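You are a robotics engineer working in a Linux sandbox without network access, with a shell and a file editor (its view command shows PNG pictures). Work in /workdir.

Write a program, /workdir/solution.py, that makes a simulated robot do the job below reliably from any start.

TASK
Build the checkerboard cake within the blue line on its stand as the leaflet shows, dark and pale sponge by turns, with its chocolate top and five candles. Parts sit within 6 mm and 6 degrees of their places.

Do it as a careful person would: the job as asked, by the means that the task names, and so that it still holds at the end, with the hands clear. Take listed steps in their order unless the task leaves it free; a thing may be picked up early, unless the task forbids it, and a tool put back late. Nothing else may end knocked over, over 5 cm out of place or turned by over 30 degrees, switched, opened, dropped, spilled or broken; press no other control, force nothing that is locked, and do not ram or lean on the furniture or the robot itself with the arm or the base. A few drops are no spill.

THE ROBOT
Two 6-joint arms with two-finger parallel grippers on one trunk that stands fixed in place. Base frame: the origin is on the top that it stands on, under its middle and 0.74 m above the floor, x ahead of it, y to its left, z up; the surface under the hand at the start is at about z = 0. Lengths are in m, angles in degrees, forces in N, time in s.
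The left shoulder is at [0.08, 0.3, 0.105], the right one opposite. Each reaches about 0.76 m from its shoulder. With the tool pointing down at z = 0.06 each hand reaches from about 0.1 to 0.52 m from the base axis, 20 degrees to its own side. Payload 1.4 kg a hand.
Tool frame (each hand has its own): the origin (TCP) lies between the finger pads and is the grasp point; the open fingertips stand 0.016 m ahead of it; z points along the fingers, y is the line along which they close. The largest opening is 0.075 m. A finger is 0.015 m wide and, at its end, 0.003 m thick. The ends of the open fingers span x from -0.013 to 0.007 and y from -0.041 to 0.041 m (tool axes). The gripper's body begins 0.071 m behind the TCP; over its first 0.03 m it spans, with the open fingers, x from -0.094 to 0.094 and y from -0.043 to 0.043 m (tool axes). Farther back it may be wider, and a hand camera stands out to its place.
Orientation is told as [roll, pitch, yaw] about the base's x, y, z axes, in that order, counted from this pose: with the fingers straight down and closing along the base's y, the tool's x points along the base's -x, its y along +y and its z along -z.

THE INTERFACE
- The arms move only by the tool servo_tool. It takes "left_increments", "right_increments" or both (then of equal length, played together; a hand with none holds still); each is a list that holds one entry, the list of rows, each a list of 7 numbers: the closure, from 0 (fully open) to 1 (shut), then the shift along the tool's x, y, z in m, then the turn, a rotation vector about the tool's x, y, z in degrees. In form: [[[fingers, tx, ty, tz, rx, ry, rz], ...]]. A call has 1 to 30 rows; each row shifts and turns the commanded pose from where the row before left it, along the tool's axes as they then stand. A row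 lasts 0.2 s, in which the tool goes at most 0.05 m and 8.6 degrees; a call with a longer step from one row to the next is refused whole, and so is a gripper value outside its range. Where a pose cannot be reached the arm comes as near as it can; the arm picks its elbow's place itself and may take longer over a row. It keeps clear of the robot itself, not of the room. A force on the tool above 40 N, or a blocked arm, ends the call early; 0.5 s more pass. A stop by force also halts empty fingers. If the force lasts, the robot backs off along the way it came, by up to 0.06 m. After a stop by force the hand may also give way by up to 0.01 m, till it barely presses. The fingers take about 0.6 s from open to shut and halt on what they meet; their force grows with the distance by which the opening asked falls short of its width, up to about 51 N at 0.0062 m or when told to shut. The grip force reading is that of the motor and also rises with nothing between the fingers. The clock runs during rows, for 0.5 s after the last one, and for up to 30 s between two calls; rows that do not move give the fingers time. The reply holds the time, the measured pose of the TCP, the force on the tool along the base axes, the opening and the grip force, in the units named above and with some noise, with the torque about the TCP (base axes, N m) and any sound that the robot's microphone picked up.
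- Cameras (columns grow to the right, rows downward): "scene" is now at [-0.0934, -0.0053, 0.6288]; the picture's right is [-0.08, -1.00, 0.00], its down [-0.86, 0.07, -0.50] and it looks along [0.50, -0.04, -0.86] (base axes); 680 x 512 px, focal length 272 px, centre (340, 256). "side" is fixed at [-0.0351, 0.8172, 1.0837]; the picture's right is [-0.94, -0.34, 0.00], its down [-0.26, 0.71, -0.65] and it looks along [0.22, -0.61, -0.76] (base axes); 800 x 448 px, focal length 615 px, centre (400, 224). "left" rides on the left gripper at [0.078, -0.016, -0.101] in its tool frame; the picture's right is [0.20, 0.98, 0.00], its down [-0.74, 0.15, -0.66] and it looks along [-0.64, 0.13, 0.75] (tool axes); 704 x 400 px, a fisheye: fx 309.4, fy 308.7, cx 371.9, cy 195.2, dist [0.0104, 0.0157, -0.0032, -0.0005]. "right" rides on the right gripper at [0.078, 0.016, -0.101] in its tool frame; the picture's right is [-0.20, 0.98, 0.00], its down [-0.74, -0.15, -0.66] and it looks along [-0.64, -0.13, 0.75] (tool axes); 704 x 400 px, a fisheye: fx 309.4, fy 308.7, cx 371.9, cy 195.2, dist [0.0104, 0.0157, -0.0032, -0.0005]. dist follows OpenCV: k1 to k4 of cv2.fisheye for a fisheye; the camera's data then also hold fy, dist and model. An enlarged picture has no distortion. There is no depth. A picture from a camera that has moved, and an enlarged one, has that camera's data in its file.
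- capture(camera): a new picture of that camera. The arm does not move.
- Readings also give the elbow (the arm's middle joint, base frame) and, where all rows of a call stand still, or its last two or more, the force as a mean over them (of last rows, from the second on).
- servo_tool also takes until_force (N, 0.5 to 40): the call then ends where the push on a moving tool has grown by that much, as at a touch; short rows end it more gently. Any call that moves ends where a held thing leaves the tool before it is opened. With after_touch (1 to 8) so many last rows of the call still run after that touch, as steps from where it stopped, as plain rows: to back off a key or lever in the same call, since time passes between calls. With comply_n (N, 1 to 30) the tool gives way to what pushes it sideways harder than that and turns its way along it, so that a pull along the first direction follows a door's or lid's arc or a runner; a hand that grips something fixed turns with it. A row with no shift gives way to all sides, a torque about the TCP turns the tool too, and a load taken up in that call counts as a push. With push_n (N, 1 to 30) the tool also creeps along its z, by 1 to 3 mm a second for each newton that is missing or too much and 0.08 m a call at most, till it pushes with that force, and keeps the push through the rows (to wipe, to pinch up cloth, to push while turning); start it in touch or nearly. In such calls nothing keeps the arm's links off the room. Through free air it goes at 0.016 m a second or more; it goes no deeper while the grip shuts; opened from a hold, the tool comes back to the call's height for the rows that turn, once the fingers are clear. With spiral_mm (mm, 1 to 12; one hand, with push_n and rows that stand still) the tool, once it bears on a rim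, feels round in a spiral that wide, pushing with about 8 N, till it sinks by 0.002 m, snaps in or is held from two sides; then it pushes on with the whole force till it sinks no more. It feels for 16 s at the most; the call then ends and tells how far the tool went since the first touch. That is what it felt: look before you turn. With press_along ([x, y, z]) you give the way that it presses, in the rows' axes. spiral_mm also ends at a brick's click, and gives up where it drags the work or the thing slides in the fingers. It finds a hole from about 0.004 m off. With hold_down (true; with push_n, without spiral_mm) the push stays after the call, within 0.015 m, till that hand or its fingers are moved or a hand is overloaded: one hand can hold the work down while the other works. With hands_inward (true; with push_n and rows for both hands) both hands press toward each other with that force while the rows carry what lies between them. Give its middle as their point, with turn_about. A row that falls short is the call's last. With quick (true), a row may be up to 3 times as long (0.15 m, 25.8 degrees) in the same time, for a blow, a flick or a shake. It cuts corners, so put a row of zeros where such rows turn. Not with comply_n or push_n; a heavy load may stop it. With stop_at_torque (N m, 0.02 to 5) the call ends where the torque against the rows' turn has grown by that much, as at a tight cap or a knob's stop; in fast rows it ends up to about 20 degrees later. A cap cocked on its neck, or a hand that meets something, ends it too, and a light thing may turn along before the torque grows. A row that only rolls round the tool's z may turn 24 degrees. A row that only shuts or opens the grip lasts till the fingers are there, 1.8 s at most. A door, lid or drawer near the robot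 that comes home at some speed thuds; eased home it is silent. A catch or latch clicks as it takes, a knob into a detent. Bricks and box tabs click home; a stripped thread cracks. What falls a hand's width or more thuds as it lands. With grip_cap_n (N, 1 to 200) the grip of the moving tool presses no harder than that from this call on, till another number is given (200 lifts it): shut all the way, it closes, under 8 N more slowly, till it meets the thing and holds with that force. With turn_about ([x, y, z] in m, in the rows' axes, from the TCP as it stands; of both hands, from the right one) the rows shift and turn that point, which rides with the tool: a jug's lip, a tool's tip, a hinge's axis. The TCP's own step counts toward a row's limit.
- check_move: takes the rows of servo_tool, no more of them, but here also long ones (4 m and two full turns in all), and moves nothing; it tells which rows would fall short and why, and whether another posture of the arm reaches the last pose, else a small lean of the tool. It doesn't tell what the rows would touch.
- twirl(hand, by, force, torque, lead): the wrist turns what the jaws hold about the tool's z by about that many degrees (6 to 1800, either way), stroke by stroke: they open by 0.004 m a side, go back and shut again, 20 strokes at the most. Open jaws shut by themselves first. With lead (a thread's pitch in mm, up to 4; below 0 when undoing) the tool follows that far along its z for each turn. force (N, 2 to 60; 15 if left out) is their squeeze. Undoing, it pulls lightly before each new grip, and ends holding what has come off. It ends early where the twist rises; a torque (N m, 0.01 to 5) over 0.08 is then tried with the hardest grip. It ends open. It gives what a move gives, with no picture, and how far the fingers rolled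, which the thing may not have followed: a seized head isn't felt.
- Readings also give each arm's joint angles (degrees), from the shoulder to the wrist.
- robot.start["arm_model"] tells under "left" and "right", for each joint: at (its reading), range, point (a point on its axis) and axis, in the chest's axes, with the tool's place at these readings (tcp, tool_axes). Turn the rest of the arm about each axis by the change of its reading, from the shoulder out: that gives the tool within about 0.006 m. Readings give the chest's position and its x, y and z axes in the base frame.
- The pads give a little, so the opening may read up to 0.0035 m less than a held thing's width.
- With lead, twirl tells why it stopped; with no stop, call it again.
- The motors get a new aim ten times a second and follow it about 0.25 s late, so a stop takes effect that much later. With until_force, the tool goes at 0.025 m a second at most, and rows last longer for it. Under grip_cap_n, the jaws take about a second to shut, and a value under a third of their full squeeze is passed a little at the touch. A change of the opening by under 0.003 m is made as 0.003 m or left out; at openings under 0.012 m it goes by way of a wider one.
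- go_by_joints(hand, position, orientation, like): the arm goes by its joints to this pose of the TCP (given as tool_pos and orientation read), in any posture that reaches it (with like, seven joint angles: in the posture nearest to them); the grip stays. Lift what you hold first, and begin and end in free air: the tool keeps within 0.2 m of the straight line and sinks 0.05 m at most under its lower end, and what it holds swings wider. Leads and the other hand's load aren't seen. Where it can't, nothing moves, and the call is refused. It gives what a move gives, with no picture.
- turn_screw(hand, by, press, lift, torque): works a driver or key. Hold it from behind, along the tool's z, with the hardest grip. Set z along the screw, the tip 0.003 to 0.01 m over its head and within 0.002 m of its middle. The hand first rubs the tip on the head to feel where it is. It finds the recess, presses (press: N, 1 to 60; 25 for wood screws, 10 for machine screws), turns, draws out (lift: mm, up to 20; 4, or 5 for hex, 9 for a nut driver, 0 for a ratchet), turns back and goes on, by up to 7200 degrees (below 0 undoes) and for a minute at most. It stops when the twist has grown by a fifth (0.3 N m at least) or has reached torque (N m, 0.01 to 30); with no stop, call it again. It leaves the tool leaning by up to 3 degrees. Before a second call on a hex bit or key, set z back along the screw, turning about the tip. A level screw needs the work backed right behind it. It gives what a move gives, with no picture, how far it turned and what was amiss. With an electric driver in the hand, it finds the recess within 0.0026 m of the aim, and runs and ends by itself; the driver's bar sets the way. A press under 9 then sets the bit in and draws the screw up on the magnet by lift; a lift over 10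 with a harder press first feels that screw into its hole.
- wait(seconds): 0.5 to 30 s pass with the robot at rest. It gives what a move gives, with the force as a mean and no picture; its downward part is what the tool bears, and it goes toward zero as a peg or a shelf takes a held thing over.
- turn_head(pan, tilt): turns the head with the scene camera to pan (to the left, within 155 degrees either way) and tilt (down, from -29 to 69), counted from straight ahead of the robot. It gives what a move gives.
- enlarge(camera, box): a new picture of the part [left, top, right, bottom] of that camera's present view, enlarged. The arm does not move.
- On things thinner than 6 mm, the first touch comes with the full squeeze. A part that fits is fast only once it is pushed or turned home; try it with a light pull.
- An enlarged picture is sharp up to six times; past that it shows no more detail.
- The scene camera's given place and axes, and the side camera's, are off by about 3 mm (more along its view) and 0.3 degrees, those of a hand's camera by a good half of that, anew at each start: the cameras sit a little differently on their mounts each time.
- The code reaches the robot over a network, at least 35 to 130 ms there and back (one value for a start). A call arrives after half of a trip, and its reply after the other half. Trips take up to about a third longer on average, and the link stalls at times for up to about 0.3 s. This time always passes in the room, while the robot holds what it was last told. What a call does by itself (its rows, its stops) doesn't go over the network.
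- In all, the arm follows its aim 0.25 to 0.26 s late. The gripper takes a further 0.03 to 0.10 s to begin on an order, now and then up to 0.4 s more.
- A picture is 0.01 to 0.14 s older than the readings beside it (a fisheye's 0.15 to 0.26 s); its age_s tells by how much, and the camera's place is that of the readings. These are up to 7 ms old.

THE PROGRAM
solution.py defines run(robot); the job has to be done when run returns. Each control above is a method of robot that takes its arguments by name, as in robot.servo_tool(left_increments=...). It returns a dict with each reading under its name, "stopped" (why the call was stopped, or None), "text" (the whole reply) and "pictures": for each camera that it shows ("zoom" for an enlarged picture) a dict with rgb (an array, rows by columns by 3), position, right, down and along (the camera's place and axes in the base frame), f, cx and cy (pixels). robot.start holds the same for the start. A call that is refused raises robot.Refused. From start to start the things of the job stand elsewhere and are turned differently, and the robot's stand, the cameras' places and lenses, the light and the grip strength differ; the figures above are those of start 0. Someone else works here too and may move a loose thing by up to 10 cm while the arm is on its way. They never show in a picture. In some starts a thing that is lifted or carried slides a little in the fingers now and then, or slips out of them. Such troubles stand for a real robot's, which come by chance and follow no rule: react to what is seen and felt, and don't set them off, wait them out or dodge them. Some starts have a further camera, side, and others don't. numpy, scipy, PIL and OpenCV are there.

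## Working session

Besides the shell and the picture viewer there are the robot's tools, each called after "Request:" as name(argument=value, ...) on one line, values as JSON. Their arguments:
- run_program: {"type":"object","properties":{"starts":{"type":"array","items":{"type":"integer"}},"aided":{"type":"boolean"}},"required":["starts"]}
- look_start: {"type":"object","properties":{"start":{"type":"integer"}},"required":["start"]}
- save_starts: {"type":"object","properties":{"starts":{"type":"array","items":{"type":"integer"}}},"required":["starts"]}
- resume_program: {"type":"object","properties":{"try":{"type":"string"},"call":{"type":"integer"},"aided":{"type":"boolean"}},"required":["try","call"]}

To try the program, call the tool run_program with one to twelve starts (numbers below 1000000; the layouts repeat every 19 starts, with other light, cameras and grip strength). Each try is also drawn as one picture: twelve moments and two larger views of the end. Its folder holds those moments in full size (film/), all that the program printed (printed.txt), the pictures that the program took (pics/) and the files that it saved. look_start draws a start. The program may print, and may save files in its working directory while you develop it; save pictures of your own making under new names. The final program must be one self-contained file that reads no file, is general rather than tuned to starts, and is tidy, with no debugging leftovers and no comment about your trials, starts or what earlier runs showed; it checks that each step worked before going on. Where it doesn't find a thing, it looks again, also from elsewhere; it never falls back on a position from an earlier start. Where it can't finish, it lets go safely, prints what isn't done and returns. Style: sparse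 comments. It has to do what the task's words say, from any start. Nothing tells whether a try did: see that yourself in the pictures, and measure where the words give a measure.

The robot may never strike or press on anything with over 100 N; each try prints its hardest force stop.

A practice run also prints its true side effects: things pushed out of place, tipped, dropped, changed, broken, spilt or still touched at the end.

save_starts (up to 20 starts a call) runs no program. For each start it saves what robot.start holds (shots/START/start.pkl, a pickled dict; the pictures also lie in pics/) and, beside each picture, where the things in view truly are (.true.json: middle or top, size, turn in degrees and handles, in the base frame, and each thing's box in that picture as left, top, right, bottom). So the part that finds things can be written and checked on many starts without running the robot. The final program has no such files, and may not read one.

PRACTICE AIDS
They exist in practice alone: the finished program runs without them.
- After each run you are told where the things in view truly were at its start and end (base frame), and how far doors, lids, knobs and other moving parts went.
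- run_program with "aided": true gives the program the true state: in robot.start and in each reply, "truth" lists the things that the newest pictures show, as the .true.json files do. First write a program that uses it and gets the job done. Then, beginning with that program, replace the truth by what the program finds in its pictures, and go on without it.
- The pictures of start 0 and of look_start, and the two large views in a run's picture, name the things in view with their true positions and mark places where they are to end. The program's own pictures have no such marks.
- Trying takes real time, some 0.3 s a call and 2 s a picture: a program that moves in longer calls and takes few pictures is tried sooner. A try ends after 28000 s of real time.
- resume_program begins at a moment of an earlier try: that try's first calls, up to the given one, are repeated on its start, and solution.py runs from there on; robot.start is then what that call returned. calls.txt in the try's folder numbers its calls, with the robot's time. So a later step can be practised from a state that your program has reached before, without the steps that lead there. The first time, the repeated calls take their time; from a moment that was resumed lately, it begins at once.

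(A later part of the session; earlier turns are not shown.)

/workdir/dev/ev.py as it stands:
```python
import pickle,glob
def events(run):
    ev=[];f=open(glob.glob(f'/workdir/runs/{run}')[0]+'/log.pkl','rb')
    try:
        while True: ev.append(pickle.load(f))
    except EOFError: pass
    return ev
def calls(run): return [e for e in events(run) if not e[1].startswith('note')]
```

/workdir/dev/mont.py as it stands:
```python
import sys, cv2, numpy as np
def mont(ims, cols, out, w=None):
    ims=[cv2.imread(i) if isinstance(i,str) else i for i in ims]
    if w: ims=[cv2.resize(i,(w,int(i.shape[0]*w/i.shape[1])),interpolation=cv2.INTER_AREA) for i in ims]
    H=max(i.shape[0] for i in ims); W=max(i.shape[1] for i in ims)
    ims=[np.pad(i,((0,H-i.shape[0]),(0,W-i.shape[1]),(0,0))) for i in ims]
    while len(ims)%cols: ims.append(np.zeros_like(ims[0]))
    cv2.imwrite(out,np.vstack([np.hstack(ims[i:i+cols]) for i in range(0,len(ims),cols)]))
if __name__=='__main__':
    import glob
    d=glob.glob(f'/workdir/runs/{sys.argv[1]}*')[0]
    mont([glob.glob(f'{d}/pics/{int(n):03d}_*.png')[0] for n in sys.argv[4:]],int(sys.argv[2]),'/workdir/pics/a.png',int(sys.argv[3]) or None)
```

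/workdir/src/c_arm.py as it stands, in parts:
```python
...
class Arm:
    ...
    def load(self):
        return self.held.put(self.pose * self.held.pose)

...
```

```bash
cd /workdir; cat src/b_vision.py; cat build.py; cat dev/hooks.py dev/x_full.py
```

```text
# ---------------------------------------------------------------- vision

COARSE = (0.008, 0.005, 0.003, 0.0015, 0.001)
FINE = (0.003, 0.002, 0.001, 0.0007, 0.0005)


class View:
    """One picture with its camera's pose and colour cues."""

    def __init__(self, picture, gain=np.ones(3), pose=None):
        self.rgb, self.gain = np.asarray(picture['rgb']), gain
        self.pose = pose or camera_pose(picture)
        self.eye = self.pose.p
        self.f = np.array([picture['f'], picture.get('fy', picture['f'])])
        self.centre = np.array([picture['cx'], picture['cy']]) - 0.5
        self.dist = picture['dist'] if picture.get('model') == 'fisheye' else None
        self.image = cv2.GaussianBlur(self.rgb.astype(np.float32), (0, 0), 0.7)
        self.free = np.zeros(self.rgb.shape[:2], np.uint8)
        self.free[3:-3, 3:-3] = 1
        if self.dist is not None:
            rows, cols = np.indices(self.free.shape)
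            self.free[np.hypot(cols - self.centre[0], rows - self.centre[1]) > 1.11 * self.f[0]] = 0
        self.cues = None
        self.number = Log.me.pic if Log.me else 0  #dev

    def project(self, points):
        q = self.pose.local(points)
        if self.dist is None:
            return q[..., :2] / np.maximum(q[..., 2:], 1e-3) * self.f + self.centre
        r = np.maximum(norm(q[..., :2]), 1e-9)
        a = np.arctan2(r, q[..., 2])
        return q[..., :2] * (a * np.polyval([*self.dist[::-1], 1], a * a) / r)[..., None] * self.f + self.centre

    def rays(self, uv):
        m = (np.asarray(uv, float) - self.centre) / self.f
        r = np.maximum(norm(m), 1e-9)
        a = np.arctan(r) if self.dist is None else r
        for _ in range(0 if self.dist is None else 8):
            a = r / np.polyval([*self.dist[::-1], 1], a * a)
        return np.concatenate([m * (np.sin(a) / r)[..., None], np.cos(a)[..., None]], -1) @ self.pose.R.T

    def cover(self, blocks, margin=0.002):
        """Marks what lies behind these convex blocks as unseen."""
        for block in blocks:
            if self.pose.local(block)[:, 2].min() > 0.01:
                hull = cv2.convexHull(np.int32(np.clip(self.project(block), -9000, 9000)))
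                cv2.fillConvexPoly(self.free, hull, 0)
                width = 2 * margin * self.f[0] / norm(block.mean(0) - self.eye)
                cv2.polylines(self.free, [hull], True, 0, int(np.clip(width, 1, 60)))

    def seen(self, uv):
        return sample(self.free, uv, cv2.INTER_NEAREST) > 0

    def cue(self, name):
        if self.cues is None:
            image = cv2.GaussianBlur(self.image, (0, 0), 0.7) * np.float32(self.gain)
            L, A, B = cv2.split(cv2.cvtColor(np.clip(image / 255, 0, 1), cv2.COLOR_RGB2Lab))
            r, g, b = cv2.split(np.log(image + 6))
            self.cues = {'dark': ramp(r - g - 0.55 * (g - b), 0.09, 0.18) * ramp(L, 50, 42) * ramp(g - b, -0.02, 0.08),
                         'pale': ramp(2 * g - r - b, 0.18, 0.32) * ramp(L, 6, 16),
                         'pink': ramp(A - 1.2 * B, 6, 12) * ramp(A, 12, 17),
                         'blue': ramp(b - r, -0.05, 0.2),
                         'knob': r + b - 2 * g,
                         'stripe': b - r,
                         'line': np.float32(2.5) * (b - r),
                         'glaze': np.float32(-1.2) * g,
                         'shade': np.float32(-1.6) * g}
        return self.cues[name]


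def camera_pose(picture):
    u, _, vt = np.linalg.svd(np.array([picture['right'], picture['down'], picture['along']], float).T)
    return Pose(picture['position'], u @ vt)


def sample(image, uv, how=cv2.INTER_LINEAR):
    flat = np.float32(uv).reshape(-1, 2)
    padded = np.zeros((len(flat) // 512 + 1, 512, 2), np.float32)
    padded.reshape(-1, 2)[:len(flat)] = flat
    values = cv2.remap(image, padded, None, how, borderMode=cv2.BORDER_REPLICATE)
    return values.reshape(-1, *image.shape[2:])[:len(flat)].reshape(np.shape(uv)[:-1] + image.shape[2:])


def ground_points(x, y, z):
    X, Y = np.meshgrid(x, y, indexing='ij')
    return np.stack([X, Y, np.full(X.shape, z)], -1)


def white_balance(view, y):
    """Gains that bring the wood around this part of the table to a standard colour."""
    uv = view.project(ground_points(np.arange(0.22, 0.52, 0.004), np.arange(y - 0.3, y + 0.3, 0.004), BOARD_Z))
    c = sample(view.image, uv)[view.seen(uv)] + 1
    red, yellow = np.log(c[:, 0] / c[:, 1]), np.log(c[:, 1] / c[:, 2])
    wood = c[(c[:, 1] > 120) & (c[:, 0] < 245) & (yellow > 0.18) & (yellow < 0.47) & (red > 0) & (red < 0.4)]
    if len(wood) < 100:
        return view.gain
    gain = np.array([190, 160, 118]) / np.median(wood, 0)
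    return gain / gain[1]


def spokes(count):
    a = np.linspace(0, 2 * np.pi, count, endpoint=False)
    return np.c_[np.cos(a), np.sin(a), 0 * a]


def contour(profile, eye, count):
    """Points, tangents and outward directions where a turned (r, z) profile is seen against what lies behind."""
    u = spokes(count)
    profile = np.array(profile, float)
    faces = unit((np.roll(profile, -1, 0) - profile)[:, ::-1] * [1, -1])
    found = []
    for (r, z), before, after in zip(profile, np.roll(faces, 1, 0), faces):
        P = r * u + z * UP
        m, n = before[0] * u + before[1] * UP, after[0] * u + after[1] * UP
        edge = (((eye - P) * m).sum(1) * ((eye - P) * n).sum(1) < 0) & (r > 0)
        found.append(np.stack([P, np.cross(UP, u), m + n], 1)[edge])
    return np.concatenate(found)


def circle(centre, r, count):
    u = spokes(count)
    return np.stack([centre + r * u, np.cross(UP, u), u], 1)


def flanks(r, heights, eye):
    d = max(norm(eye[:2]), 1.01 * r)
    a = np.arctan2(eye[1], eye[0]) + np.array([1, -1]) * np.arccos(r / d)
    return np.array([[r * u + z * UP, UP, u] for u in np.c_[np.cos(a), np.sin(a), [0, 0]] for z in heights])


def winding(points):
    """Where points on a candle lie in the period of its two spiral stripes, which begins with the blue."""
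    return (points[..., 2] / STRIPE - np.arctan2(points[..., 1], points[..., 0]) / np.pi) % 1


def candle_edges(eye, low):
    """The borders of the blue on a candle, from this height on."""
    a = np.arctan2(eye[1], eye[0]) + np.radians(np.arange(-56, 57, 14))
    u = np.c_[np.cos(a), np.sin(a), 0 * a]
    stripes = np.concatenate([
        np.stack([CANDLE_R * u + np.outer(STRIPE * (k + edge + a / np.pi), UP),
                  CANDLE_R * np.cross(UP, u) + STRIPE / np.pi * UP, side * UP + 0 * u], 1)
        for k in range(-2, 7) for edge, side in ((0, -1), (BLUE_SHARE, 1))])
    rim = np.concatenate([flanks(CANDLE_R, np.arange(0.001, CANDLE_L - 0.002, 0.001), eye), contour(
        [(0, 0), (CANDLE_R, 0), (CANDLE_R, CANDLE_L - 0.0015), (0.0022, CANDLE_L), (0, CANDLE_L)], eye, 48)])
    stripes = stripes[abs(stripes[:, 0, 2] - CANDLE_L / 2 + 0.001) < CANDLE_L / 2 - 0.002]
    edges = np.concatenate([stripes, rim[abs(winding(rim[:, 0]) - BLUE_SHARE / 2) < BLUE_SHARE / 2 - 0.07]])
    return edges[edges[:, 0, 2] >= low]


def outline(thing, eye, held):
    """The thing's edges in its own axes, as (colour cue, edges). The hand shades the top of a round that it holds."""
    if thing.kind == 'stand':
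        return [('line', circle(0 * UP, LINE_R, 150))]
    if thing.kind == 'top':
        knob = contour([(0, DISC_H), (KNOB_R, DISC_H), (KNOB_R, KNOB_H), (0, KNOB_H)], eye, 48)
        disc = contour([(0, 0.0013), (DISC_R, 0.0013), (DISC_R, DISC_H), (0, DISC_H)], eye, 90)
        return [('glaze', disc), ('shade', np.concatenate([circle(h, HOLE_R, 20) for h in HOLES])),
                ('knob', np.concatenate([knob, flanks(KNOB_R, np.linspace(0.008, 0.02, 6), eye)]))]
    if thing.kind == 'hole':
        return [('shade', circle(HOLE_DEPTH * UP, HOLE_R, 48))]
    if thing.kind == 'candle':
        return [('stripe', candle_edges(eye, 0 if held else SOCKET))]
    r, R = SPONGE[thing.kind]
    b, h = BEVEL, LAYER
    inner = [(r + b, h), (r, h - b), (r, b), (r + b, 0)] if r else [(0, h), (0, 0)]
    edges = contour([(R - b, 0), (R, b), (R, h - b), (R - b, h)] + inner, eye, 96)
    edges = [(thing.tone, np.concatenate([edges, flanks(R, np.linspace(0.005, h - 0.005, 5), eye)]))]
    if held and not r:
        crease = circle(h * UP, R - b, 72)
        edges.append(('shade', crease[crease[:, 2, :2] @ unit(eye[:2]) > 0.55]))
    return edges


def find_edges(view, cue, uv, out, reach, scale):
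    """Offset along `out` of the best edge near each point, and how clear it is."""
    width = np.clip(0.0026 * np.median(scale), 2.5, 12) if cue == 'line' else 2.5
    k = int(round(2 * width))
    t = np.arange(-np.ceil(reach.max() + width + 2), np.ceil(reach.max() + width + 2) + 0.1, 0.5)
    path = uv[:, None] + out[:, None] * t[:, None]
    member = gaussian_filter1d(sample(view.cue(cue), path), 1.5, axis=1)
    inside, outside = np.roll(member, k, 1), np.roll(member, -k, 1)
    if cue == 'line':
        member = gaussian_filter1d(member, 0.3 * k, axis=1)
        clear = np.clip(member - np.maximum(inside, outside), 0, 1)
        peak = member - (inside + outside) / 2
        score = clear
    else:
        clear = np.clip(inside - outside, 0, 1)
        peak = norm(gaussian_filter1d(sample(view.image, path), 1.4, axis=1, order=1))
        score = np.sqrt(peak) * (0.02 + clear)
    score = score * (abs(t) <= reach[:, None]) * np.exp(-0.5 * (t / reach[:, None]) ** 2) * view.seen(path)
    n, i = np.arange(len(uv)), np.clip(score.argmax(1), 1, len(t) - 2)
    for _ in range(3):
        i = np.clip(i + (peak[n, i + 1] > peak[n, i]) * 1 - (peak[n, i - 1] > peak[n, i]), 1, len(t) - 2)
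    a, b, c = peak[n, i - 1], peak[n, i], peak[n, i + 1]
    return t[i] + 0.25 * np.clip((a - c) / np.minimum(a - 2 * b + c, -1e-9), -2, 2), ramp(clear[n, i], 0.08, 0.4)


def backed(eye, points, things, tone):
    """Whether the first thing that is seen in the direction of each point has this tone."""
    depths = [np.full(len(points), 1e9)] + [thing.entry(eye, points) for thing in things]
    return np.array([False] + [thing.tone == tone for thing in things])[np.argmin(depths, 0)]


def match(view, things, others, reach, held=False):
    """Visible edge points of the things, each with the picture's edge that belongs to it."""
    rows, scene = [], [*things, *others]
    for thing in things:
        for cue, edges in outline(thing, thing.pose.local(view.eye), held):
            P, along, away = thing.pose.at(edges[:, 0]), edges[:, 1] @ thing.pose.R.T, edges[:, 2] @ thing.pose.R.T
            uv = view.project(P)
            shown = view.seen(uv) & (view.pose.local(P)[:, 2] > 0.02)
            for other in scene:
                shown &= other.entry(view.eye, P) >= 1
            if cue in ('dark', 'pale', 'glaze'):
                step = unit(np.cross(along, P - view.eye))
                step *= 0.0015 * np.sign((step * away).sum(1, keepdims=True))
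                shown &= ~backed(view.eye, P + step, scene, thing.tone)
                shown &= ~backed(view.eye, P - step, [other for other in scene if other is not thing], thing.tone)
            if not shown.any():
                continue
            P, along, away, uv = P[shown], along[shown], away[shown], uv[shown]
            out = unit(view.project(P + 1e-4 * along) - uv)[:, ::-1] * [1, -1]
            out *= np.sign(((view.project(P + 1e-4 * away) - uv) * out).sum(1, keepdims=True))
            scale = view.f[0] / norm(P - view.eye)
            offset, clear = find_edges(view, cue, uv, out, np.maximum(reach * scale, 1.5), scale)
            rows.append(np.c_[P, uv + out * offset[:, None], out, clear, scale])
    return np.concatenate(rows) if rows else np.zeros((0, 9))


def squashed(jaws, share):
    """The map that shrinks a soft thing to this share of its size along the line on which the jaws close."""
    return jaws * Pose(0 * UP, np.diag([1, share, 1])) * jaws.inverse()


class Fit:
    """Moves things as one body till their edges lie on those of the pictures.

    `shift` (m) and `tilt` (degrees) say how far the first thing may be from where it was thought to be.
    A soft thing that is held in `jaws` looks squashed to about the share `squash`, which is fitted too.
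    """

    def __init__(self, views, things, others=(), shift=0.01, tilt=5., reaches=COARSE, jaws=None, squash=None):
        keep_fit(self, views, things, others, shift, tilt, reaches, jaws, squash)  #dev
        start = things[0].pose
        spin = {'top': 10., 'candle': 80 * np.min(shift) / STRIPE}.get(things[0].kind, 0.01)
        sigma = np.r_[shift * np.ones(3), np.radians([tilt, tilt, spin]), 12 * np.max(shift)]
        x = np.zeros(7)
        self.things, self.squash, self.quality, self.count, self.spread = things, squash, 0., 0, np.ones(7)

        def motion(x, shown=True):
            moved = start * Pose(x[:3], turn(x[3:6])) * start.inverse()
            return squashed(jaws, squash + x[6]) * moved if squash and shown else moved

        def misses(x):
            uv = np.concatenate([view.project(motion(x).at(P)) for view, P in zip(views, points)])
            return ((uv - data[:, 3:5]) * data[:, 5:7]).sum(1)

        for reach in reaches:
            moved = [thing.put(motion(x) * thing.pose) for thing in things]
            found = [match(view, moved, others, reach, bool(jaws)) for view in views]
            data, points = np.concatenate(found), [motion(x).local(rows[:, :3]) for rows in found]
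            if len(data) < 12:
                return
            noise = np.maximum(0.5, 0.25 * reach * data[:, 8])
            for _ in range(5):
                e = misses(x)
                J = np.array([misses(x + 1e-6 * step) - e for step in np.eye(7)]).T / 1e-6
                w = data[:, 7] / (1 + (e / noise) ** 2) / (2 * noise) ** 2
                information = J.T @ (J * w[:, None]) + np.diag(sigma ** -2.)
                x = x - np.linalg.solve(information, J.T @ (w * e) + x / sigma ** 2)
        self.things, self.squash = [thing.put(motion(x, False) * thing.pose) for thing in things], squash and squash + x[6]
        good = data[:, 7] * (abs(misses(x)) < np.maximum(1., 0.0005 * data[:, 8]))
        self.quality, self.count = good.mean(), good.sum()
        self.spread = np.sqrt(np.diag(np.linalg.inv(information)))

    @property
    def pose(self):
        return self.things[0].pose


def candidates(view, kind, tone, centre, span, foot, most=4):
    """Places on a level where the picture shows something like this thing, the best first."""
    cue, R, low, high = {'stand': ('blue', LINE_R, 0, 0), 'top': ('pink', KNOB_R, DISC_H, KNOB_H)}.get(kind) or (
        tone, SPONGE[kind][1], 0, LAYER)
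    z, cell, step, band = foot + (low + high) / 2, 0.0015, 0.003, 0.005
    corner = centre[:2] - span - R - 0.05
    size = 2 * (span + R + 0.05)
    uv = view.project(ground_points(*(c + np.arange(0, size, cell) for c in corner), z))
    seen = np.float32(view.seen(uv))
    member = sample(view.cue(cue), uv) * seen
    C = ground_points(*(c + np.arange(-span, span, step) for c in centre[:2]), z)[..., :2]
    shear = (C - view.eye[:2]) / max(view.eye[2] - z, 0.02) * (high - low) / 2
    if kind == 'stand':
        member = cv2.GaussianBlur(cv2.dilate(member, np.ones((4, 4))), (0, 0), 1)
    total, shown = 0, 0
    for u in spokes(24)[:, :2]:
        rim = C + R * u + shear * np.sign(shear @ u)[..., None] - corner
        inner, outer = (((rim + k * band * u) / cell)[..., ::-1] for k in ((0, 2.5) if kind == 'stand' else (-1, 1)))
        both = sample(seen, inner) * sample(seen, outer)
        total, shown = total + both * (sample(member, inner) - sample(member, outer)), shown + both
    score = gaussian_filter1d(gaussian_filter1d(total / np.maximum(shown, 12), 1, axis=0), 1, axis=1)
    peaks = np.argwhere((score == maximum_filter(score, 9)) & (score > 0.25))
    return sorted(((score[i, j], np.r_[C[i, j], foot]) for i, j in peaks), key=lambda c: -c[0])[:most]


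def top_turn(view, pose):
    """The pose turned so that its rosettes lie on the bright spots."""
    options = [pose * Pose(0 * UP, turn(UP * np.radians(a))) for a in range(-36, 36, 3)]
    dots = np.concatenate([h + 0.008 * spokes(8) - 0.005 * UP for h in HOLES])
    uvs = [view.project(option.at(dots)) for option in options]
    return options[int(np.argmax([(sample(view.image[..., 1], uv) * view.seen(uv)).sum() for uv in uvs]))]


def detect(view, kind, tone, centre, span, feet, others=(), most=4, tilt=4.):
    """All things of this kind within `span` of `centre` that stand on one of these levels, the clearest first."""
    found = []
    for _, p in sorted((c for z in feet for c in candidates(view, kind, tone, centre, span, z, most)),
                       key=lambda c: -c[0])[:most + len(feet) - 1]:
        pose = top_turn(view, Pose(p)) if kind == 'top' else Pose(p)
        fit = Fit([view], [Thing(kind, tone, pose)], others, 0.015, max(tilt, 10. * (kind == 'small')),
                  (0.012, 0.008, 0.005, 0.003, 0.002, 0.0015, 0.001))
        if fit.quality > 0.5 and fit.count > 30:
            found.append(fit)
    found.sort(key=lambda fit: -fit.quality)
    return [a for i, a in enumerate(found) if all(norm(a.pose.p - b.pose.p) > 0.03 for b in found[:i])]


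def wound(view, pose, free):
    """The candle's pose, spun till its stripes lie on those of the picture and, if its foot is free, slid to that."""
    eye = pose.local(view.eye)
    a, z = np.meshgrid(np.arctan2(eye[1], eye[0]) + np.linspace(-0.9, 0.9, 9), np.arange(-0.012, CANDLE_L - 0.003, 0.0003))
    P = np.stack([CANDLE_R * np.cos(a), CANDLE_R * np.sin(a), z], -1)
    uv = view.project(pose.at(P))
    blue = (sample(view.cue('blue'), uv) - 0.5) * view.seen(uv)
    phase = np.angle((blue * (z > (0.004 if free else SOCKET)) * np.exp(2j * np.pi * winding(P))).sum()) / (2 * np.pi)
    gain = (blue * (abs(wrap(winding(P) - phase, 1)) < BLUE_SHARE / 2 - 0.05) * (z < 0.012)).sum(1)
    foot = z[np.cumsum(gain).argmin(), 0] * free
    return (pose * Pose(foot * UP)).spun(180 * (foot / STRIPE - phase + BLUE_SHARE / 2))


def fit_part(views, thing, others, shift, tilt, jaws=None, squash=None, wind=True):
    if thing.kind != 'candle':
        return Fit(views, [thing], others, shift, tilt, COARSE, jaws, squash)
    pose = wound(views[-1], thing.pose, bool(jaws)) if wind else thing.pose
    return Fit(views, [thing.put(pose)], others, shift, tilt, FINE, jaws)


def upright_candles(view, centre, span, foot):
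    """Upright candles whose feet are at this height, as (score, thing), the clearest first."""
    C = ground_points(*(c + np.arange(-span, span, 0.0015) for c in centre[:2]), foot)
    across = unit(np.cross(UP, C - view.eye))
    blue = cv2.GaussianBlur(view.cue('blue'), (0, 0), 1)

    def mean(heights, offset=0.):
        uv = view.project((C + offset * across)[..., None, :] + np.outer(heights, UP))
        return (sample(blue, uv) * view.seen(uv)).mean(-1)

    body = np.linspace(SOCKET, CANDLE_L, 24)
    beyond = np.r_[np.linspace(-0.006, 0.006, 4), CANDLE_L + np.linspace(0.007, 0.019, 4)]
    score = mean(body, 0.0015) + mean(body, -0.0015) - mean(body, 0.008) - mean(body, -0.008) - mean(beyond)
    score = np.minimum(score, 3 * np.minimum(mean(body[:12]), mean(body[12:])))
    peaks = np.argwhere((score == maximum_filter(score, 25)) & (score > 0.45))
    return sorted(((score[i, j], Thing('candle', None, Pose(C[i, j]))) for i, j in peaks), key=lambda c: -c[0])


def colour_share(view, thing, others):
    """How much of the sponge's upper face has its colour in the picture."""
    r, R = SPONGE[thing.kind]
    P = thing.pose.at(np.concatenate([rho * spokes(40) + LAYER * UP for rho in np.linspace(r + 0.005, R - 0.005, 4)]))
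    uv = view.project(P)
    shown = view.seen(uv) & np.all([other.entry(view.eye, P) >= 1 for other in (thing, *others)], 0)
    return 1 - ((sample(view.cue(thing.tone), uv) < 0.3) & shown).sum() / max(shown.sum(), 1)


def blue_share(view, candle):
    """How much of the candle's middle line is blue in the picture."""
    uv = view.project(candle.pose.at(np.outer(np.linspace(SOCKET, CANDLE_L, 40), UP)))
    return sample(view.cue('blue'), uv).mean()


def levelled(pose, eye, z):
    """The pose made level and slid along the line of sight to this height."""
    ray = pose.p - eye
    return Pose(pose.p + ray * (z - pose.p[2]) / ray[2], align(pose.axis, UP) @ pose.R)
import glob, sys, re, os
parts = [open(f).read().strip('\n') for f in sorted(glob.glob('/workdir/src/[a-y]_*.py'))]
mode = sys.argv[1] if len(sys.argv) > 1 else 'final'
if mode == 'final':
    text = '\n\n\n'.join(parts + [open('/workdir/src/z_run.py').read().strip('\n')]) + '\n'
    text = ''.join(l for l in text.splitlines(True) if not l.rstrip().endswith('#dev'))
else:
    text = '\n\n\n'.join(parts + [open('/workdir/dev/hooks.py').read(), open(f'/workdir/dev/{mode}.py').read()])
    if len(sys.argv) > 2:
        import pickle, base64
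        f = open(glob.glob(f'/workdir/runs/{sys.argv[2]}*/log.pkl')[0], 'rb'); states = []
        try:
            while True:
                e = pickle.load(f)
                if e[1] == 'note:state': states.append((e[0], e[2]['state']))
        except EOFError: pass
        print([(n, len(s['cake']) - 1) for n, s in states])
        text += f'RESUME = {base64.b64encode(pickle.dumps(dict(states)[int(sys.argv[3])]))!r}\n'
text = text.replace('__MOST__', os.environ.get('MOST', '8'))
open('/workdir/solution.py', 'w').write(text)
compile(text, 'solution.py', 'exec'); print(mode, text.count('\n'), 'lines')
import pickle, time
np.set_printoptions(precision=1, suppress=True, linewidth=200)
class Log:
    me = None
    def __init__(s, robot):
        s._r = robot; s.Refused = robot.Refused; s.start = robot.start; s.n = 0; s.pic = 0; s.truth = robot.start.get('truth'); Log.me = s
        s._f = open('log.pkl', 'wb'); s._t = open('notes.txt', 'w'); s._put('start', {}, robot.start); s.t0 = time.time()
    def _put(s, name, kw, r):
        q = {k: v for k, v in r.items() if k not in ('pictures', 'text')}
        q['pictures'] = {c: {k: v for k, v in p.items() if k != 'rgb'} for c, p in r.get('pictures', {}).items()}
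        s.pic += len(q['pictures']); s.last = {**getattr(s, '__dict__').get('last', {}), **r}
        if r.get('truth'): s.truth = r['truth']
        if r.get('stopped') or 'sound' in r.get('text', '').lower() or 'hear' in r.get('text', '').lower():
            q['text'] = r.get('text'); note('TEXT', r.get('stopped'), [l for l in r['text'].splitlines() if 'sound' in l.lower() or 'hear' in l.lower()])
        pickle.dump((s.n, name, kw, q), s._f); s._f.flush()
    def __getattr__(s, name):
        def call(**kw):
            s.n += 1
            r = getattr(s._r, name)(**kw)
            s._put(name, kw, r)
            return r
        return call
def note(*a):
    s = Log.me
    if s: print(f'c{s.n} p{s.pic}' + (f' [{time.time() - s.t0:.0f}s cpu {time.process_time():.0f}]' if a[0] in ('PLAN', 'END') else ''), *[round(float(x), 2) if isinstance(x, (float, np.floating)) else x for x in a], file=s._t, flush=True)
def keep(tag, **kw):
    s = Log.me
    if s: pickle.dump((s.n, 'note:' + tag, dict(kw, pic=s.pic), {}), s._f); s._f.flush()
NAMES={'birthday candle':('candle',None),'cake stand':('stand',None),'chocolate cake top':('top','dark'),'chocolate sponge round':('round','dark'),'vanilla sponge round':('round','pale'),'large chocolate sponge ring':('large','dark'),'large vanilla sponge ring':('large','pale'),'small chocolate sponge ring':('small','dark'),'small vanilla sponge ring':('small','pale')}
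def true_of(t):
    s = Log.me
    if not s or not s.truth: return None
    T = s.truth['things'] if isinstance(s.truth, dict) else s.truth
    T = [x for x in T if NAMES.get(x['name']) == (t.kind, t.tone)]
    mid = t.pose.at([0, 0, {'stand': -.02, 'top': .012, 'candle': .035}.get(t.kind, .013)])
    return (min(T, key=lambda x: norm(x['centre'] - mid)), mid) if T else None
def miss(t):
    r = true_of(t)
    return '' if r is None else f"| true {np.array(r[0]['centre']) * 1e3} t{r[0].get('tilt')} miss {(r[1] - r[0]['centre']) * 1e3}"
def true_rel(t, b):
    ref = b.cake[10] if t.kind == 'candle' else b.cake[-1] if t.kind in ('small', 'round') else b.stand
    if not true_of(t) or not true_of(ref): return ''
    if t.kind != 'candle':
        return f"| true rel {(np.array(true_of(t)[0]['centre']) - true_of(ref)[0]['centre']) * 1e3 - [0, 0, (ref is b.stand) * (33 + 26 * ((len(b.cake) - 1) // 3) - (t.kind == 'top') * 1.5)]} t{true_of(t)[0]['tilt']}"
    top = true_of(b.cake[10])[0]; c = np.array(true_of(t)[0]['centre']) - [0, 0, .035]
    holes = np.array(top['centre']) + (HOLES * [1, 1, 0]) @ turn(UP * np.radians(wrap(top['yaw'] + 90, 72))).T + [0, 0, -.0118 + .005]
    return f'| true rel {(c - holes[norm(c - holes).argmin()]) * 1e3}'
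import zlib
def pack(t): return (t.kind, t.tone, t.pose.p, t.pose.R)
def keep_fit(fit, views, things, others, shift, tilt, reaches, jaws, squash):
    if Log.me and len(reaches) < 7:
        keep('fit', views=[(v.number, v.gain, v.pose.p, v.pose.R, zlib.compress(v.free.tobytes(), 1)) for v in views], things=[pack(t) for t in things], others=[pack(t) for t in others], shift=shift, tilt=tilt, reaches=reaches, jaws=jaws and (jaws.p, jaws.R), squash=squash)
def freeze(b):
    def conv(o):
        if isinstance(o, (Pose, Thing, Arm)): return {'__c': type(o).__name__, **{k: conv(v) for k, v in vars(o).items() if k != 'robot'}}
        if isinstance(o, (list, tuple)): return type(o)(conv(v) for v in o)
        if isinstance(o, dict): return {k: conv(v) for k, v in o.items() if k != 'rgb'}
        return o
    keep('state', state={k: conv(v) for k, v in vars(b).items() if k != 'robot'})
def thaw(state, robot):
    def conv(o):
        if isinstance(o, dict) and '__c' in o:
            x = object.__new__(globals()[o['__c']]); vars(x).update({k: conv(v) for k, v in o.items() if k != '__c'})
            if o['__c'] == 'Arm': x.robot = robot
            return x
        if isinstance(o, (list, tuple)): return type(o)(conv(v) for v in o)
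        if isinstance(o, dict): return {k: conv(v) for k, v in o.items()}
        return o
    b = object.__new__(Baker); vars(b).update(conv(state)); b.robot = robot
    return b
def guarded(f):
    def run(robot):
        import traceback
        try: f(robot)
        except Exception as e:
            note('CRASH', traceback.format_exc()); print('CRASH', repr(e)[:150], traceback.extract_tb(e.__traceback__)[-1].lineno)
    return run
RESUME = None
def begin(robot):
    import base64
    b = thaw(pickle.loads(base64.b64decode(RESUME)), robot) if RESUME else Baker(robot)
    for a in b.arms: vars(a).setdefault('bias', np.zeros(3))
    vars(b).setdefault('tries', 0); vars(b).setdefault('stray', None)
    return b
MOST = int('__MOST__')
@guarded
def run(robot):
    robot = Log(robot)
    b = begin(robot); last = []
    for k in range(9):
        try:
            if k or not RESUME: b.take_stock()
            if b.done:
                print('finished'); note('END'); return
            while not b.done:
                freeze(b); b.add()
        except Trouble as e:
            note('TROUBLE', e); print(len(b.cake) - 1, e)
            last.append((len(b.cake), str(e)))
            if last[-3:] == [last[-1]] * 3 or len(last) >= MOST: break
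    print('gave up')
```

```bash
cd /workdir; ls shots | head -30; python3 - <<'E'
import pickle,glob
s=pickle.load(open(glob.glob('shots/*/start.pkl')[0],'rb'))
for k,v in s['arm_model']['left'].items(): print(k,v)
E
cat dev/jt.py; cat dev/t3.py; cat dev/t27.py; ls runs | tail -20
```

```text
0
1
10
11
12
13
14
15
16
17
18
2
3
4
5
6
7
8
9
at [0.4, 25.74, 0.0, 74.22, 80.75, 89.68, 0.41]
range [[-148.0, 173.0], [-88.0, 118.0], [0.0, 0.0], [2.0, 175.0], [-88.0, 88.0], [2.0, 178.0], [-118.0, 118.0]]
point [[0.06, 0.3, -0.0409], [0.08, 0.2998, 0.0], [0.08, 0.2998, 0.0], [0.1947, 0.299, 0.2378], [0.4463, 0.2973, 0.2545], [0.4849, 0.297, 0.18], [0.445, 0.2971, 0.1452]]
axis [[0.0, 0.0, -1.0], [0.007, 1.0, 0.0], [0.0, 0.0, 0.0], [0.007, 1.0, 0.0], [0.007, 1.0, 0.0], [0.9999, -0.007, -0.0124], [0.0125, 0.0055, 0.9999]]
slides [False, False, False, False, False, False, False]
tcp [0.3994, 0.2964, 0.0148]
tool_axes [[-0.9999, -0.0001, 0.0125], [-0.0002, 1.0, -0.0055], [-0.0125, -0.0055, -0.9999]]
from ev import *
import sys,numpy as np
np.set_printoptions(precision=1,suppress=True,linewidth=200)
for e in calls(sys.argv[1]):
    if int(sys.argv[2])<=e[0]<=int(sys.argv[3]) and e[1]=='servo_tool':
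        s='left' if 'left_increments' in e[2] else 'right'; r=e[3]
        print(e[0],s,len(e[2][s+'_increments'][0]),np.array(r[s+'_tool_pos'])*1e3,np.array(r[s+'_joint angles']),'F',np.array(r[s+'_force']),'w%.1f g%.1f'%(r[s+'_width']*1e3,r[s+'_grip_force']),r.get('stopped') or '')
from lib import *
import time
def world(s):
    b=Baker(Fake(s)); b.cake=[]
    for t in truth(s):
        k,tone=NAMES[t['name']]; p=np.r_[t['centre'][:2],t['centre'][2]-{'stand': -.02, 'top': .012, 'candle': .035}.get(k, .013)]
        (b.cake if k=='stand' else b.loose).append(Thing(k,tone,Pose(p,turn(np.array([0,-np.radians(t['tilt']),0])))))
    b.middle=b.stand.pose.p[0]; b.ends=sorted(t.pose.p[1] for t in b.others()); b.fixed+=[Thing("holder",None,t.pose) for t in b.loose if t.kind=="candle"]
    return b
if __name__=='__main__':
  for s in map(int,sys.argv[1:]):
    b=world(s); out=[]; t0=time.time()
    while len(b.cake)<16 and len(out)<20:
        kind,tone=PARTS[len(b.cake)-1]
        g=b.goal(); goal=g.shifted(max(STOPS[kind][-1],0)*UP)
        cost,plan,spot=min((b.route(t,goal) for t in b.loose if (t.kind,t.tone)==(kind,tone)),key=lambda r:r[0]); thing=plan.thing
        if plan.arm: plan.arm.sightings=[1]; out.append('%s%s%.1f/%.0f%s'%(kind[0],plan.arm.side[0].upper(),cost,angle(plan.grip.axis,-UP),' RELAY'*bool(spot)))
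        else: out.append(kind+' NONE')
        if spot: thing.pose=spot; continue
        b.loose.remove(thing); b.cake.append(thing.put(g))
        if kind=='top': b.holes=np.argsort(-norm(g.at(HOLES)-b.arms[0].foot))
    print(s,' '.join(out),'%.0fs'%(time.time()-t0),flush=True)
from lib import *
arm=Arm(Fake(1),'right'); left=Arm(Fake(1),'left')
B=np.vstack([box((-.085,-.01),(-.035,0,.035),(-.05,-.1,-.15)),[[.07,.02,-.11]]])
def seg(X,a,b):
    t=np.clip(((X-a)*(b-a)).sum(-1)/((b-a)**2).sum(-1),0,1); return norm(X-a-t[...,None]*(b-a))
def clear(q):
    X=forward(q).at(B); S=skeleton(q); return min(seg(X,0*UP,S[0]).min(),seg(X,S[0],S[1]).min())-.0645
for p,t in (([.15,-.3,0.],0),([.169,-.298,.007],9),([.183,-.316,.009],12),([.206,-.309,.013],17),([.217,-.297,.014],0),([.19,-.362,.009],12)):
    pose=Pose(p,turn(np.radians([0,-t,0]))); print(p,t)
    for name,leans,sides,off in (('now',range(0,48,4),[0],[0]),('neg',range(-24,48,4),[0],[0]),('side10',range(-8,48,4),[-10,10],[0]),('side20',range(-8,48,4),[-20,20],[0]),('wall',range(0,48,4),[0],[-.036,.036])):
      for a in (arm,left):
        best=(-1,)
        for l in leans:
            for s in sides:
                for o in off:
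                    g=Pose([0,o,.0105],attitude(0,l)@turn(np.radians([s,0,0])))*Pose(-PAD)
                    for spin in range(0,360,12):
                        tool=pose.spun(spin)*g; q=a.solve(tool,3); q2=a.solve(tool.shifted(.04*pose.axis),1.5)
                        if q is not None and q2 is not None: best=max(best,(round(min(clear(q),clear(q2))*1e3,1),l,s,o,q.round().tolist()))
        if best[0]>-1 or a is arm: print('   ',a.side,name,best)
027_start9
028_start1
028_start11
028_start13
029_start0
029_start1
029_start11
029_start12
029_start13
029_start17
029_start2
029_start3
029_start4
029_start5
029_start7
029_start9
030_start0
030_start3
030_start7
030_start9
```

```bash
cd /workdir; cat runs/029_start1/printed.txt | head -20; grep -n "PLAN\|TROUBLE" runs/029_start1/notes.txt | head -30; cat runs/029_start13/printed.txt | head -20; grep -n "PLAN\|TROUBLE" runs/029_start13/notes.txt | head -30
```

```text
4 the fingers are not around the dark small ring
4 the dark small ring is not where it was
4 the dark small ring is not where it was
4 the dark small ring is not where it was
gave up
37:c19 p11 [118s cpu 9] PLAN dark large ring left 1.52 lean 20.0 None
51:c31 p17 [216s cpu 13] PLAN dark large ring left 0.47 lean 20.0 None
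79:c58 p27 [435s cpu 14] PLAN pale small ring left 0.83 lean 24.0 None
114:c85 p37 [649s cpu 16] PLAN dark round right 1.07 lean 12.0 None
127:c98 p43 [739s cpu 19] PLAN dark round right 0.19 lean 16.0 None
167:c127 p54 [946s cpu 21] PLAN pale large ring left 0.84 lean 24.0 None
204:c160 p66 [1130s cpu 23] PLAN dark small ring left 5.78 lean 40.0 None
217:c174 p70 TROUBLE the fingers are not around the dark small ring
256:c213 p83 [1299s cpu 39] PLAN dark small ring left 8.8 lean 40.0 None
259:c218 p85 TROUBLE the dark small ring is not where it was
295:c244 p94 [1414s cpu 56] PLAN dark small ring left 9.02 lean 40.0 None
298:c249 p96 TROUBLE the dark small ring is not where it was
335:c275 p105 [1503s cpu 74] PLAN dark small ring left 8.83 lean 36.0 None
338:c280 p107 TROUBLE the dark small ring is not where it was
4 no dark small ring is within reach
4 no dark small ring is within reach
4 no dark small ring is within reach
gave up
30:c12 p9 [68s cpu 6] PLAN dark large ring left 1.3 lean 16.0 None
44:c24 p15 [168s cpu 9] PLAN dark large ring left 0.46 lean 20.0 None
72:c50 p25 [409s cpu 11] PLAN pale small ring left 0.75 lean 24.0 None
106:c76 p35 [620s cpu 13] PLAN dark round right 1.14 lean 16.0 None
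119:c89 p41 [719s cpu 16] PLAN dark round right 0.07 lean 12.0 None
156:c115 p52 [903s cpu 18] PLAN pale large ring left 0.74 lean 20.0 None
186:c144 p62 TROUBLE no dark small ring is within reach
214:c155 p67 TROUBLE no dark small ring is within reach
242:c165 p72 TROUBLE no dark small ring is within reach
```

```bash
cd /workdir; sed -n 204,217p runs/029_start1/notes.txt | cut -c1-220; sed -n 256,259p runs/029_start1/notes.txt | cut -c1-220; cd dev; python3 jt.py 029_start1 160 176; cat ev.py lib.py; sed -n 1,5p /dev/null
```

```text
c160 p66 [1130s cpu 23] PLAN dark small ring left 5.78 lean 40.0 None
c163 p67   stand 0.88 259.18 [412.5 -71.   54.6] | true [417. -70.  34.] t0 miss [-4.5 -1.   0.6]
c164 p68   locate dark small ring 0.97 128.23 [ 4.1 -6.   9.5] [-8.3  1. ] [0.1 0.2 0.2] | true [ 169. -298.   20.] t9 miss [-1.7 -3.3 12.4]
c165 p68     off [ 1.4 -4.1 38.1] [ 0.2 -0.3 -7.3  5.7 -0.3  0.1] [ 0.1  0.8 -0.3  0.8  0.2  0. ]
c166 p68     off [ 1.  -2.7 25.9] [ 0.2 -0.3 -4.7  3.9 -0.3  0.3] [ 0.2  0.7 -2.5  2.5  0.1  0.1]
c167 p68     off [ 1.1 -1.3 19.8] [ 0.1 -0.  -4.1  3.6  0.1 -0.2] [ 0.3  0.5 -2.5  2.5 -0.1  0.3]
c168 p68     off [ 2.6 -1.5 20.8] [ 0.1  0.1 -4.6  3.9  0.4  0.1] [ 0.3  0.4 -2.5  2.5 -0.   0.2]
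c169 p69   locate dark small ring 0.96 117.75 [ 0.1 -0.1  0. ] [-8.3  1. ] [0.1 0.2 0.1] | true [ 169. -298.   20.] t9 miss [-1.6 -3.4 12.4]
c170 p69     off [-0.8 -1.  31.1] [-0.2 -0.8 -5.2  5.6  0.7  0.4] [ 0.4  0.5 -2.5  2.5  0.2  0.3]
c171 p69     off [-0.8 -0.9 31.1] [-0.2 -0.9 -5.2  5.6  0.7  0.4] [ 0.3  0.  -2.5  2.5  0.6  0.5]
c172 p69     off [-0.8 -0.9 31.1] [-0.2 -0.9 -5.2  5.6  0.7  0.4] [ 0.1 -0.5 -2.5  2.5  1.   0.8]
c173 p69     off [-0.8 -0.9 31.1] [-0.2 -0.9 -5.2  5.6  0.7  0.4] [-0.  -1.  -2.5  2.5  1.4  1. ]
c174 p70   locate dark small ring 0.96 92.0 [ 0.6 -0.4 -0.1] [-8.4  1.2] [0.1 0.2 0.1] | true [ 169. -298.   20.] t9 miss [-1.  -3.8 12.3]
c174 p70 TROUBLE the fingers are not around the dark small ring
c213 p83 [1299s cpu 39] PLAN dark small ring left 8.8 lean 40.0 None
c217 p84   stand 0.69 89.22 [411.2 -71.   55.8] | true [417. -70.  34.] t0 miss [-5.7 -1.   1.8]
c218 p85   locate dark small ring 0.0 0 [0. 0. 0.] [-8.8 -0.1] [1000. 1000. 1000.] | true [ 169. -298.   20.] t9 miss [-6.1  2.7  3.1]
c218 p85 TROUBLE the dark small ring is not where it was
161 left 17 [ 156.  -296.    99.5] [ 84.3  49.7   0.   48.1  38.8 103.6   3.9] F [ 0.3 -3.6  1. ] w11.6 g0.1 
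165 left 11 [ 163.9 -301.5  101.4] [ 83.3  49.9   0.   48.1  37.  102.6   3.4] F [ 1.5 -7.4  1.4] w11.6 g0.1 
166 left 11 [ 163.5 -300.    89.2] [ 83.4  49.9   0.   50.7  35.1 102.6   3.6] F [-0.2  0.2 -0.5] w11.6 g0.1 
167 left 11 [ 163.6 -298.6   83. ] [ 83.5  50.1   0.   51.4  34.8 102.9   3.1] F [ 0.1  0.6 -0.7] w11.6 g0.0 
168 left 11 [ 165.1 -298.8   84. ] [ 83.4  50.3   0.   50.8  35.1 103.2   3.4] F [ 0.1 -1.5  0.9] w11.6 g0.1 
170 left 14 [ 165.5 -298.6   68.6] [ 83.4  50.3   0.   54.3  31.7 103.2   3.4] F [-0.5 -1.8  0.2] w11.6 g0.1 
171 left 11 [ 165.5 -298.5   68.6] [ 83.4  50.3   0.   54.3  31.7 103.2   3.4] F [-1.  -1.1  0.3] w11.6 g0.1 
172 left 11 [ 165.5 -298.5   68.6] [ 83.3  50.3   0.   54.3  31.7 103.2   3.4] F [ 0.8 -1.6  0. ] w11.6 g0.0 
173 left 11 [ 165.5 -298.5   68.6] [ 83.3  50.3   0.   54.3  31.7 103.2   3.4] F [-1.  -0.6  1.5] w11.6 g0.0 
175 left 9 [ 166.3 -302.2  132.4] [ 83.1  55.1   0.   31.   49.8 102.4   3.3] F [-1.1  3.3 -0.8] w11.6 g0.2 
176 left 30 [ 165.8 -296.3  175.7] [ 83.1  57.1   0.   17.9  58.4 102.4   3.1] F [ 0.   2.3 -0.4] w11.6 g0.0 
import pickle,glob
def events(run):
    ev=[];f=open(glob.glob(f'/workdir/runs/{run}')[0]+'/log.pkl','rb')
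    try:
        while True: ev.append(pickle.load(f))
    except EOFError: pass
    return ev
def calls(run): return [e for e in events(run) if not e[1].startswith('note')]
import glob, json, pickle, sys
exec("\n".join(open(f).read() for f in sorted(glob.glob("/workdir/src/[a-y]_*.py"))+["/workdir/dev/hooks.py"]))
np.set_printoptions(precision=2,suppress=True,linewidth=200)
from mont import mont
def loadpic(f):
    if isinstance(f, tuple): f = glob.glob(f'/workdir/runs/{f[0]:03d}*/pics/{f[1]:03d}_*.png')[0]
    d = json.load(open(f[:-4] + '.json')); d['rgb'] = cv2.imread(f)[..., ::-1].copy(); return d
def draw(view, things, others=(), im=None, k=1):
    if im is None:
        im = view.rgb[..., ::-1].copy(); im[view.free == 0] = im[view.free == 0] // 2 + np.uint8([40, 0, 0])
        im = cv2.resize(im, None, fx=k, fy=k, interpolation=cv2.INTER_CUBIC)
    d = match(view, things, others, 0.001)
    uv = view.project(d[:, :3]); e = ((uv - d[:, 3:5]) * d[:, 5:7]).sum(1)
    for u, c, r in zip(uv, d[:, 7], e):
        cv2.circle(im, tuple(np.int32(np.round(((u + .5) * k - .5) * 16))), 14, (0, 255, 0) if c > .5 and abs(r) < 1 else (0, 0, 255), -1, cv2.LINE_AA, 4)
    return im
NAMES={'birthday candle':('candle',None),'cake stand':('stand',None),'chocolate cake top':('top','dark'),'chocolate sponge round':('round','dark'),'vanilla sponge round':('round','pale'),'large chocolate sponge ring':('large','dark'),'large vanilla sponge ring':('large','pale'),'small chocolate sponge ring':('small','dark'),'small vanilla sponge ring':('small','pale')}
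def truth(s):
    th={}
    for f in glob.glob(f'/workdir/shots/{s}/pics/*.true.json'):
        for t in json.load(open(f))['things']: th[(t['name'],tuple(t['centre']))]=t
    return list(th.values())
class Fake:
    Refused=Exception
    def __init__(s,n): s.start=pickle.load(open(f'/workdir/shots/{n%19}/start.pkl','rb'))
def load(d):
    out = []
    with open(rundir(d) + '/log.pkl', 'rb') as f:
        while True:
            try: out.append(pickle.load(f))
            except EOFError: return out
def rundir(d): return sorted(glob.glob(f'/workdir/runs/{d}') or glob.glob(f'/workdir/runs/{d}*'))[0]
def pics(d): return sorted(glob.glob(rundir(d)+'/pics/*.png'),key=lambda f:(int(f.split('/')[-1].split('_')[0]),f))
```

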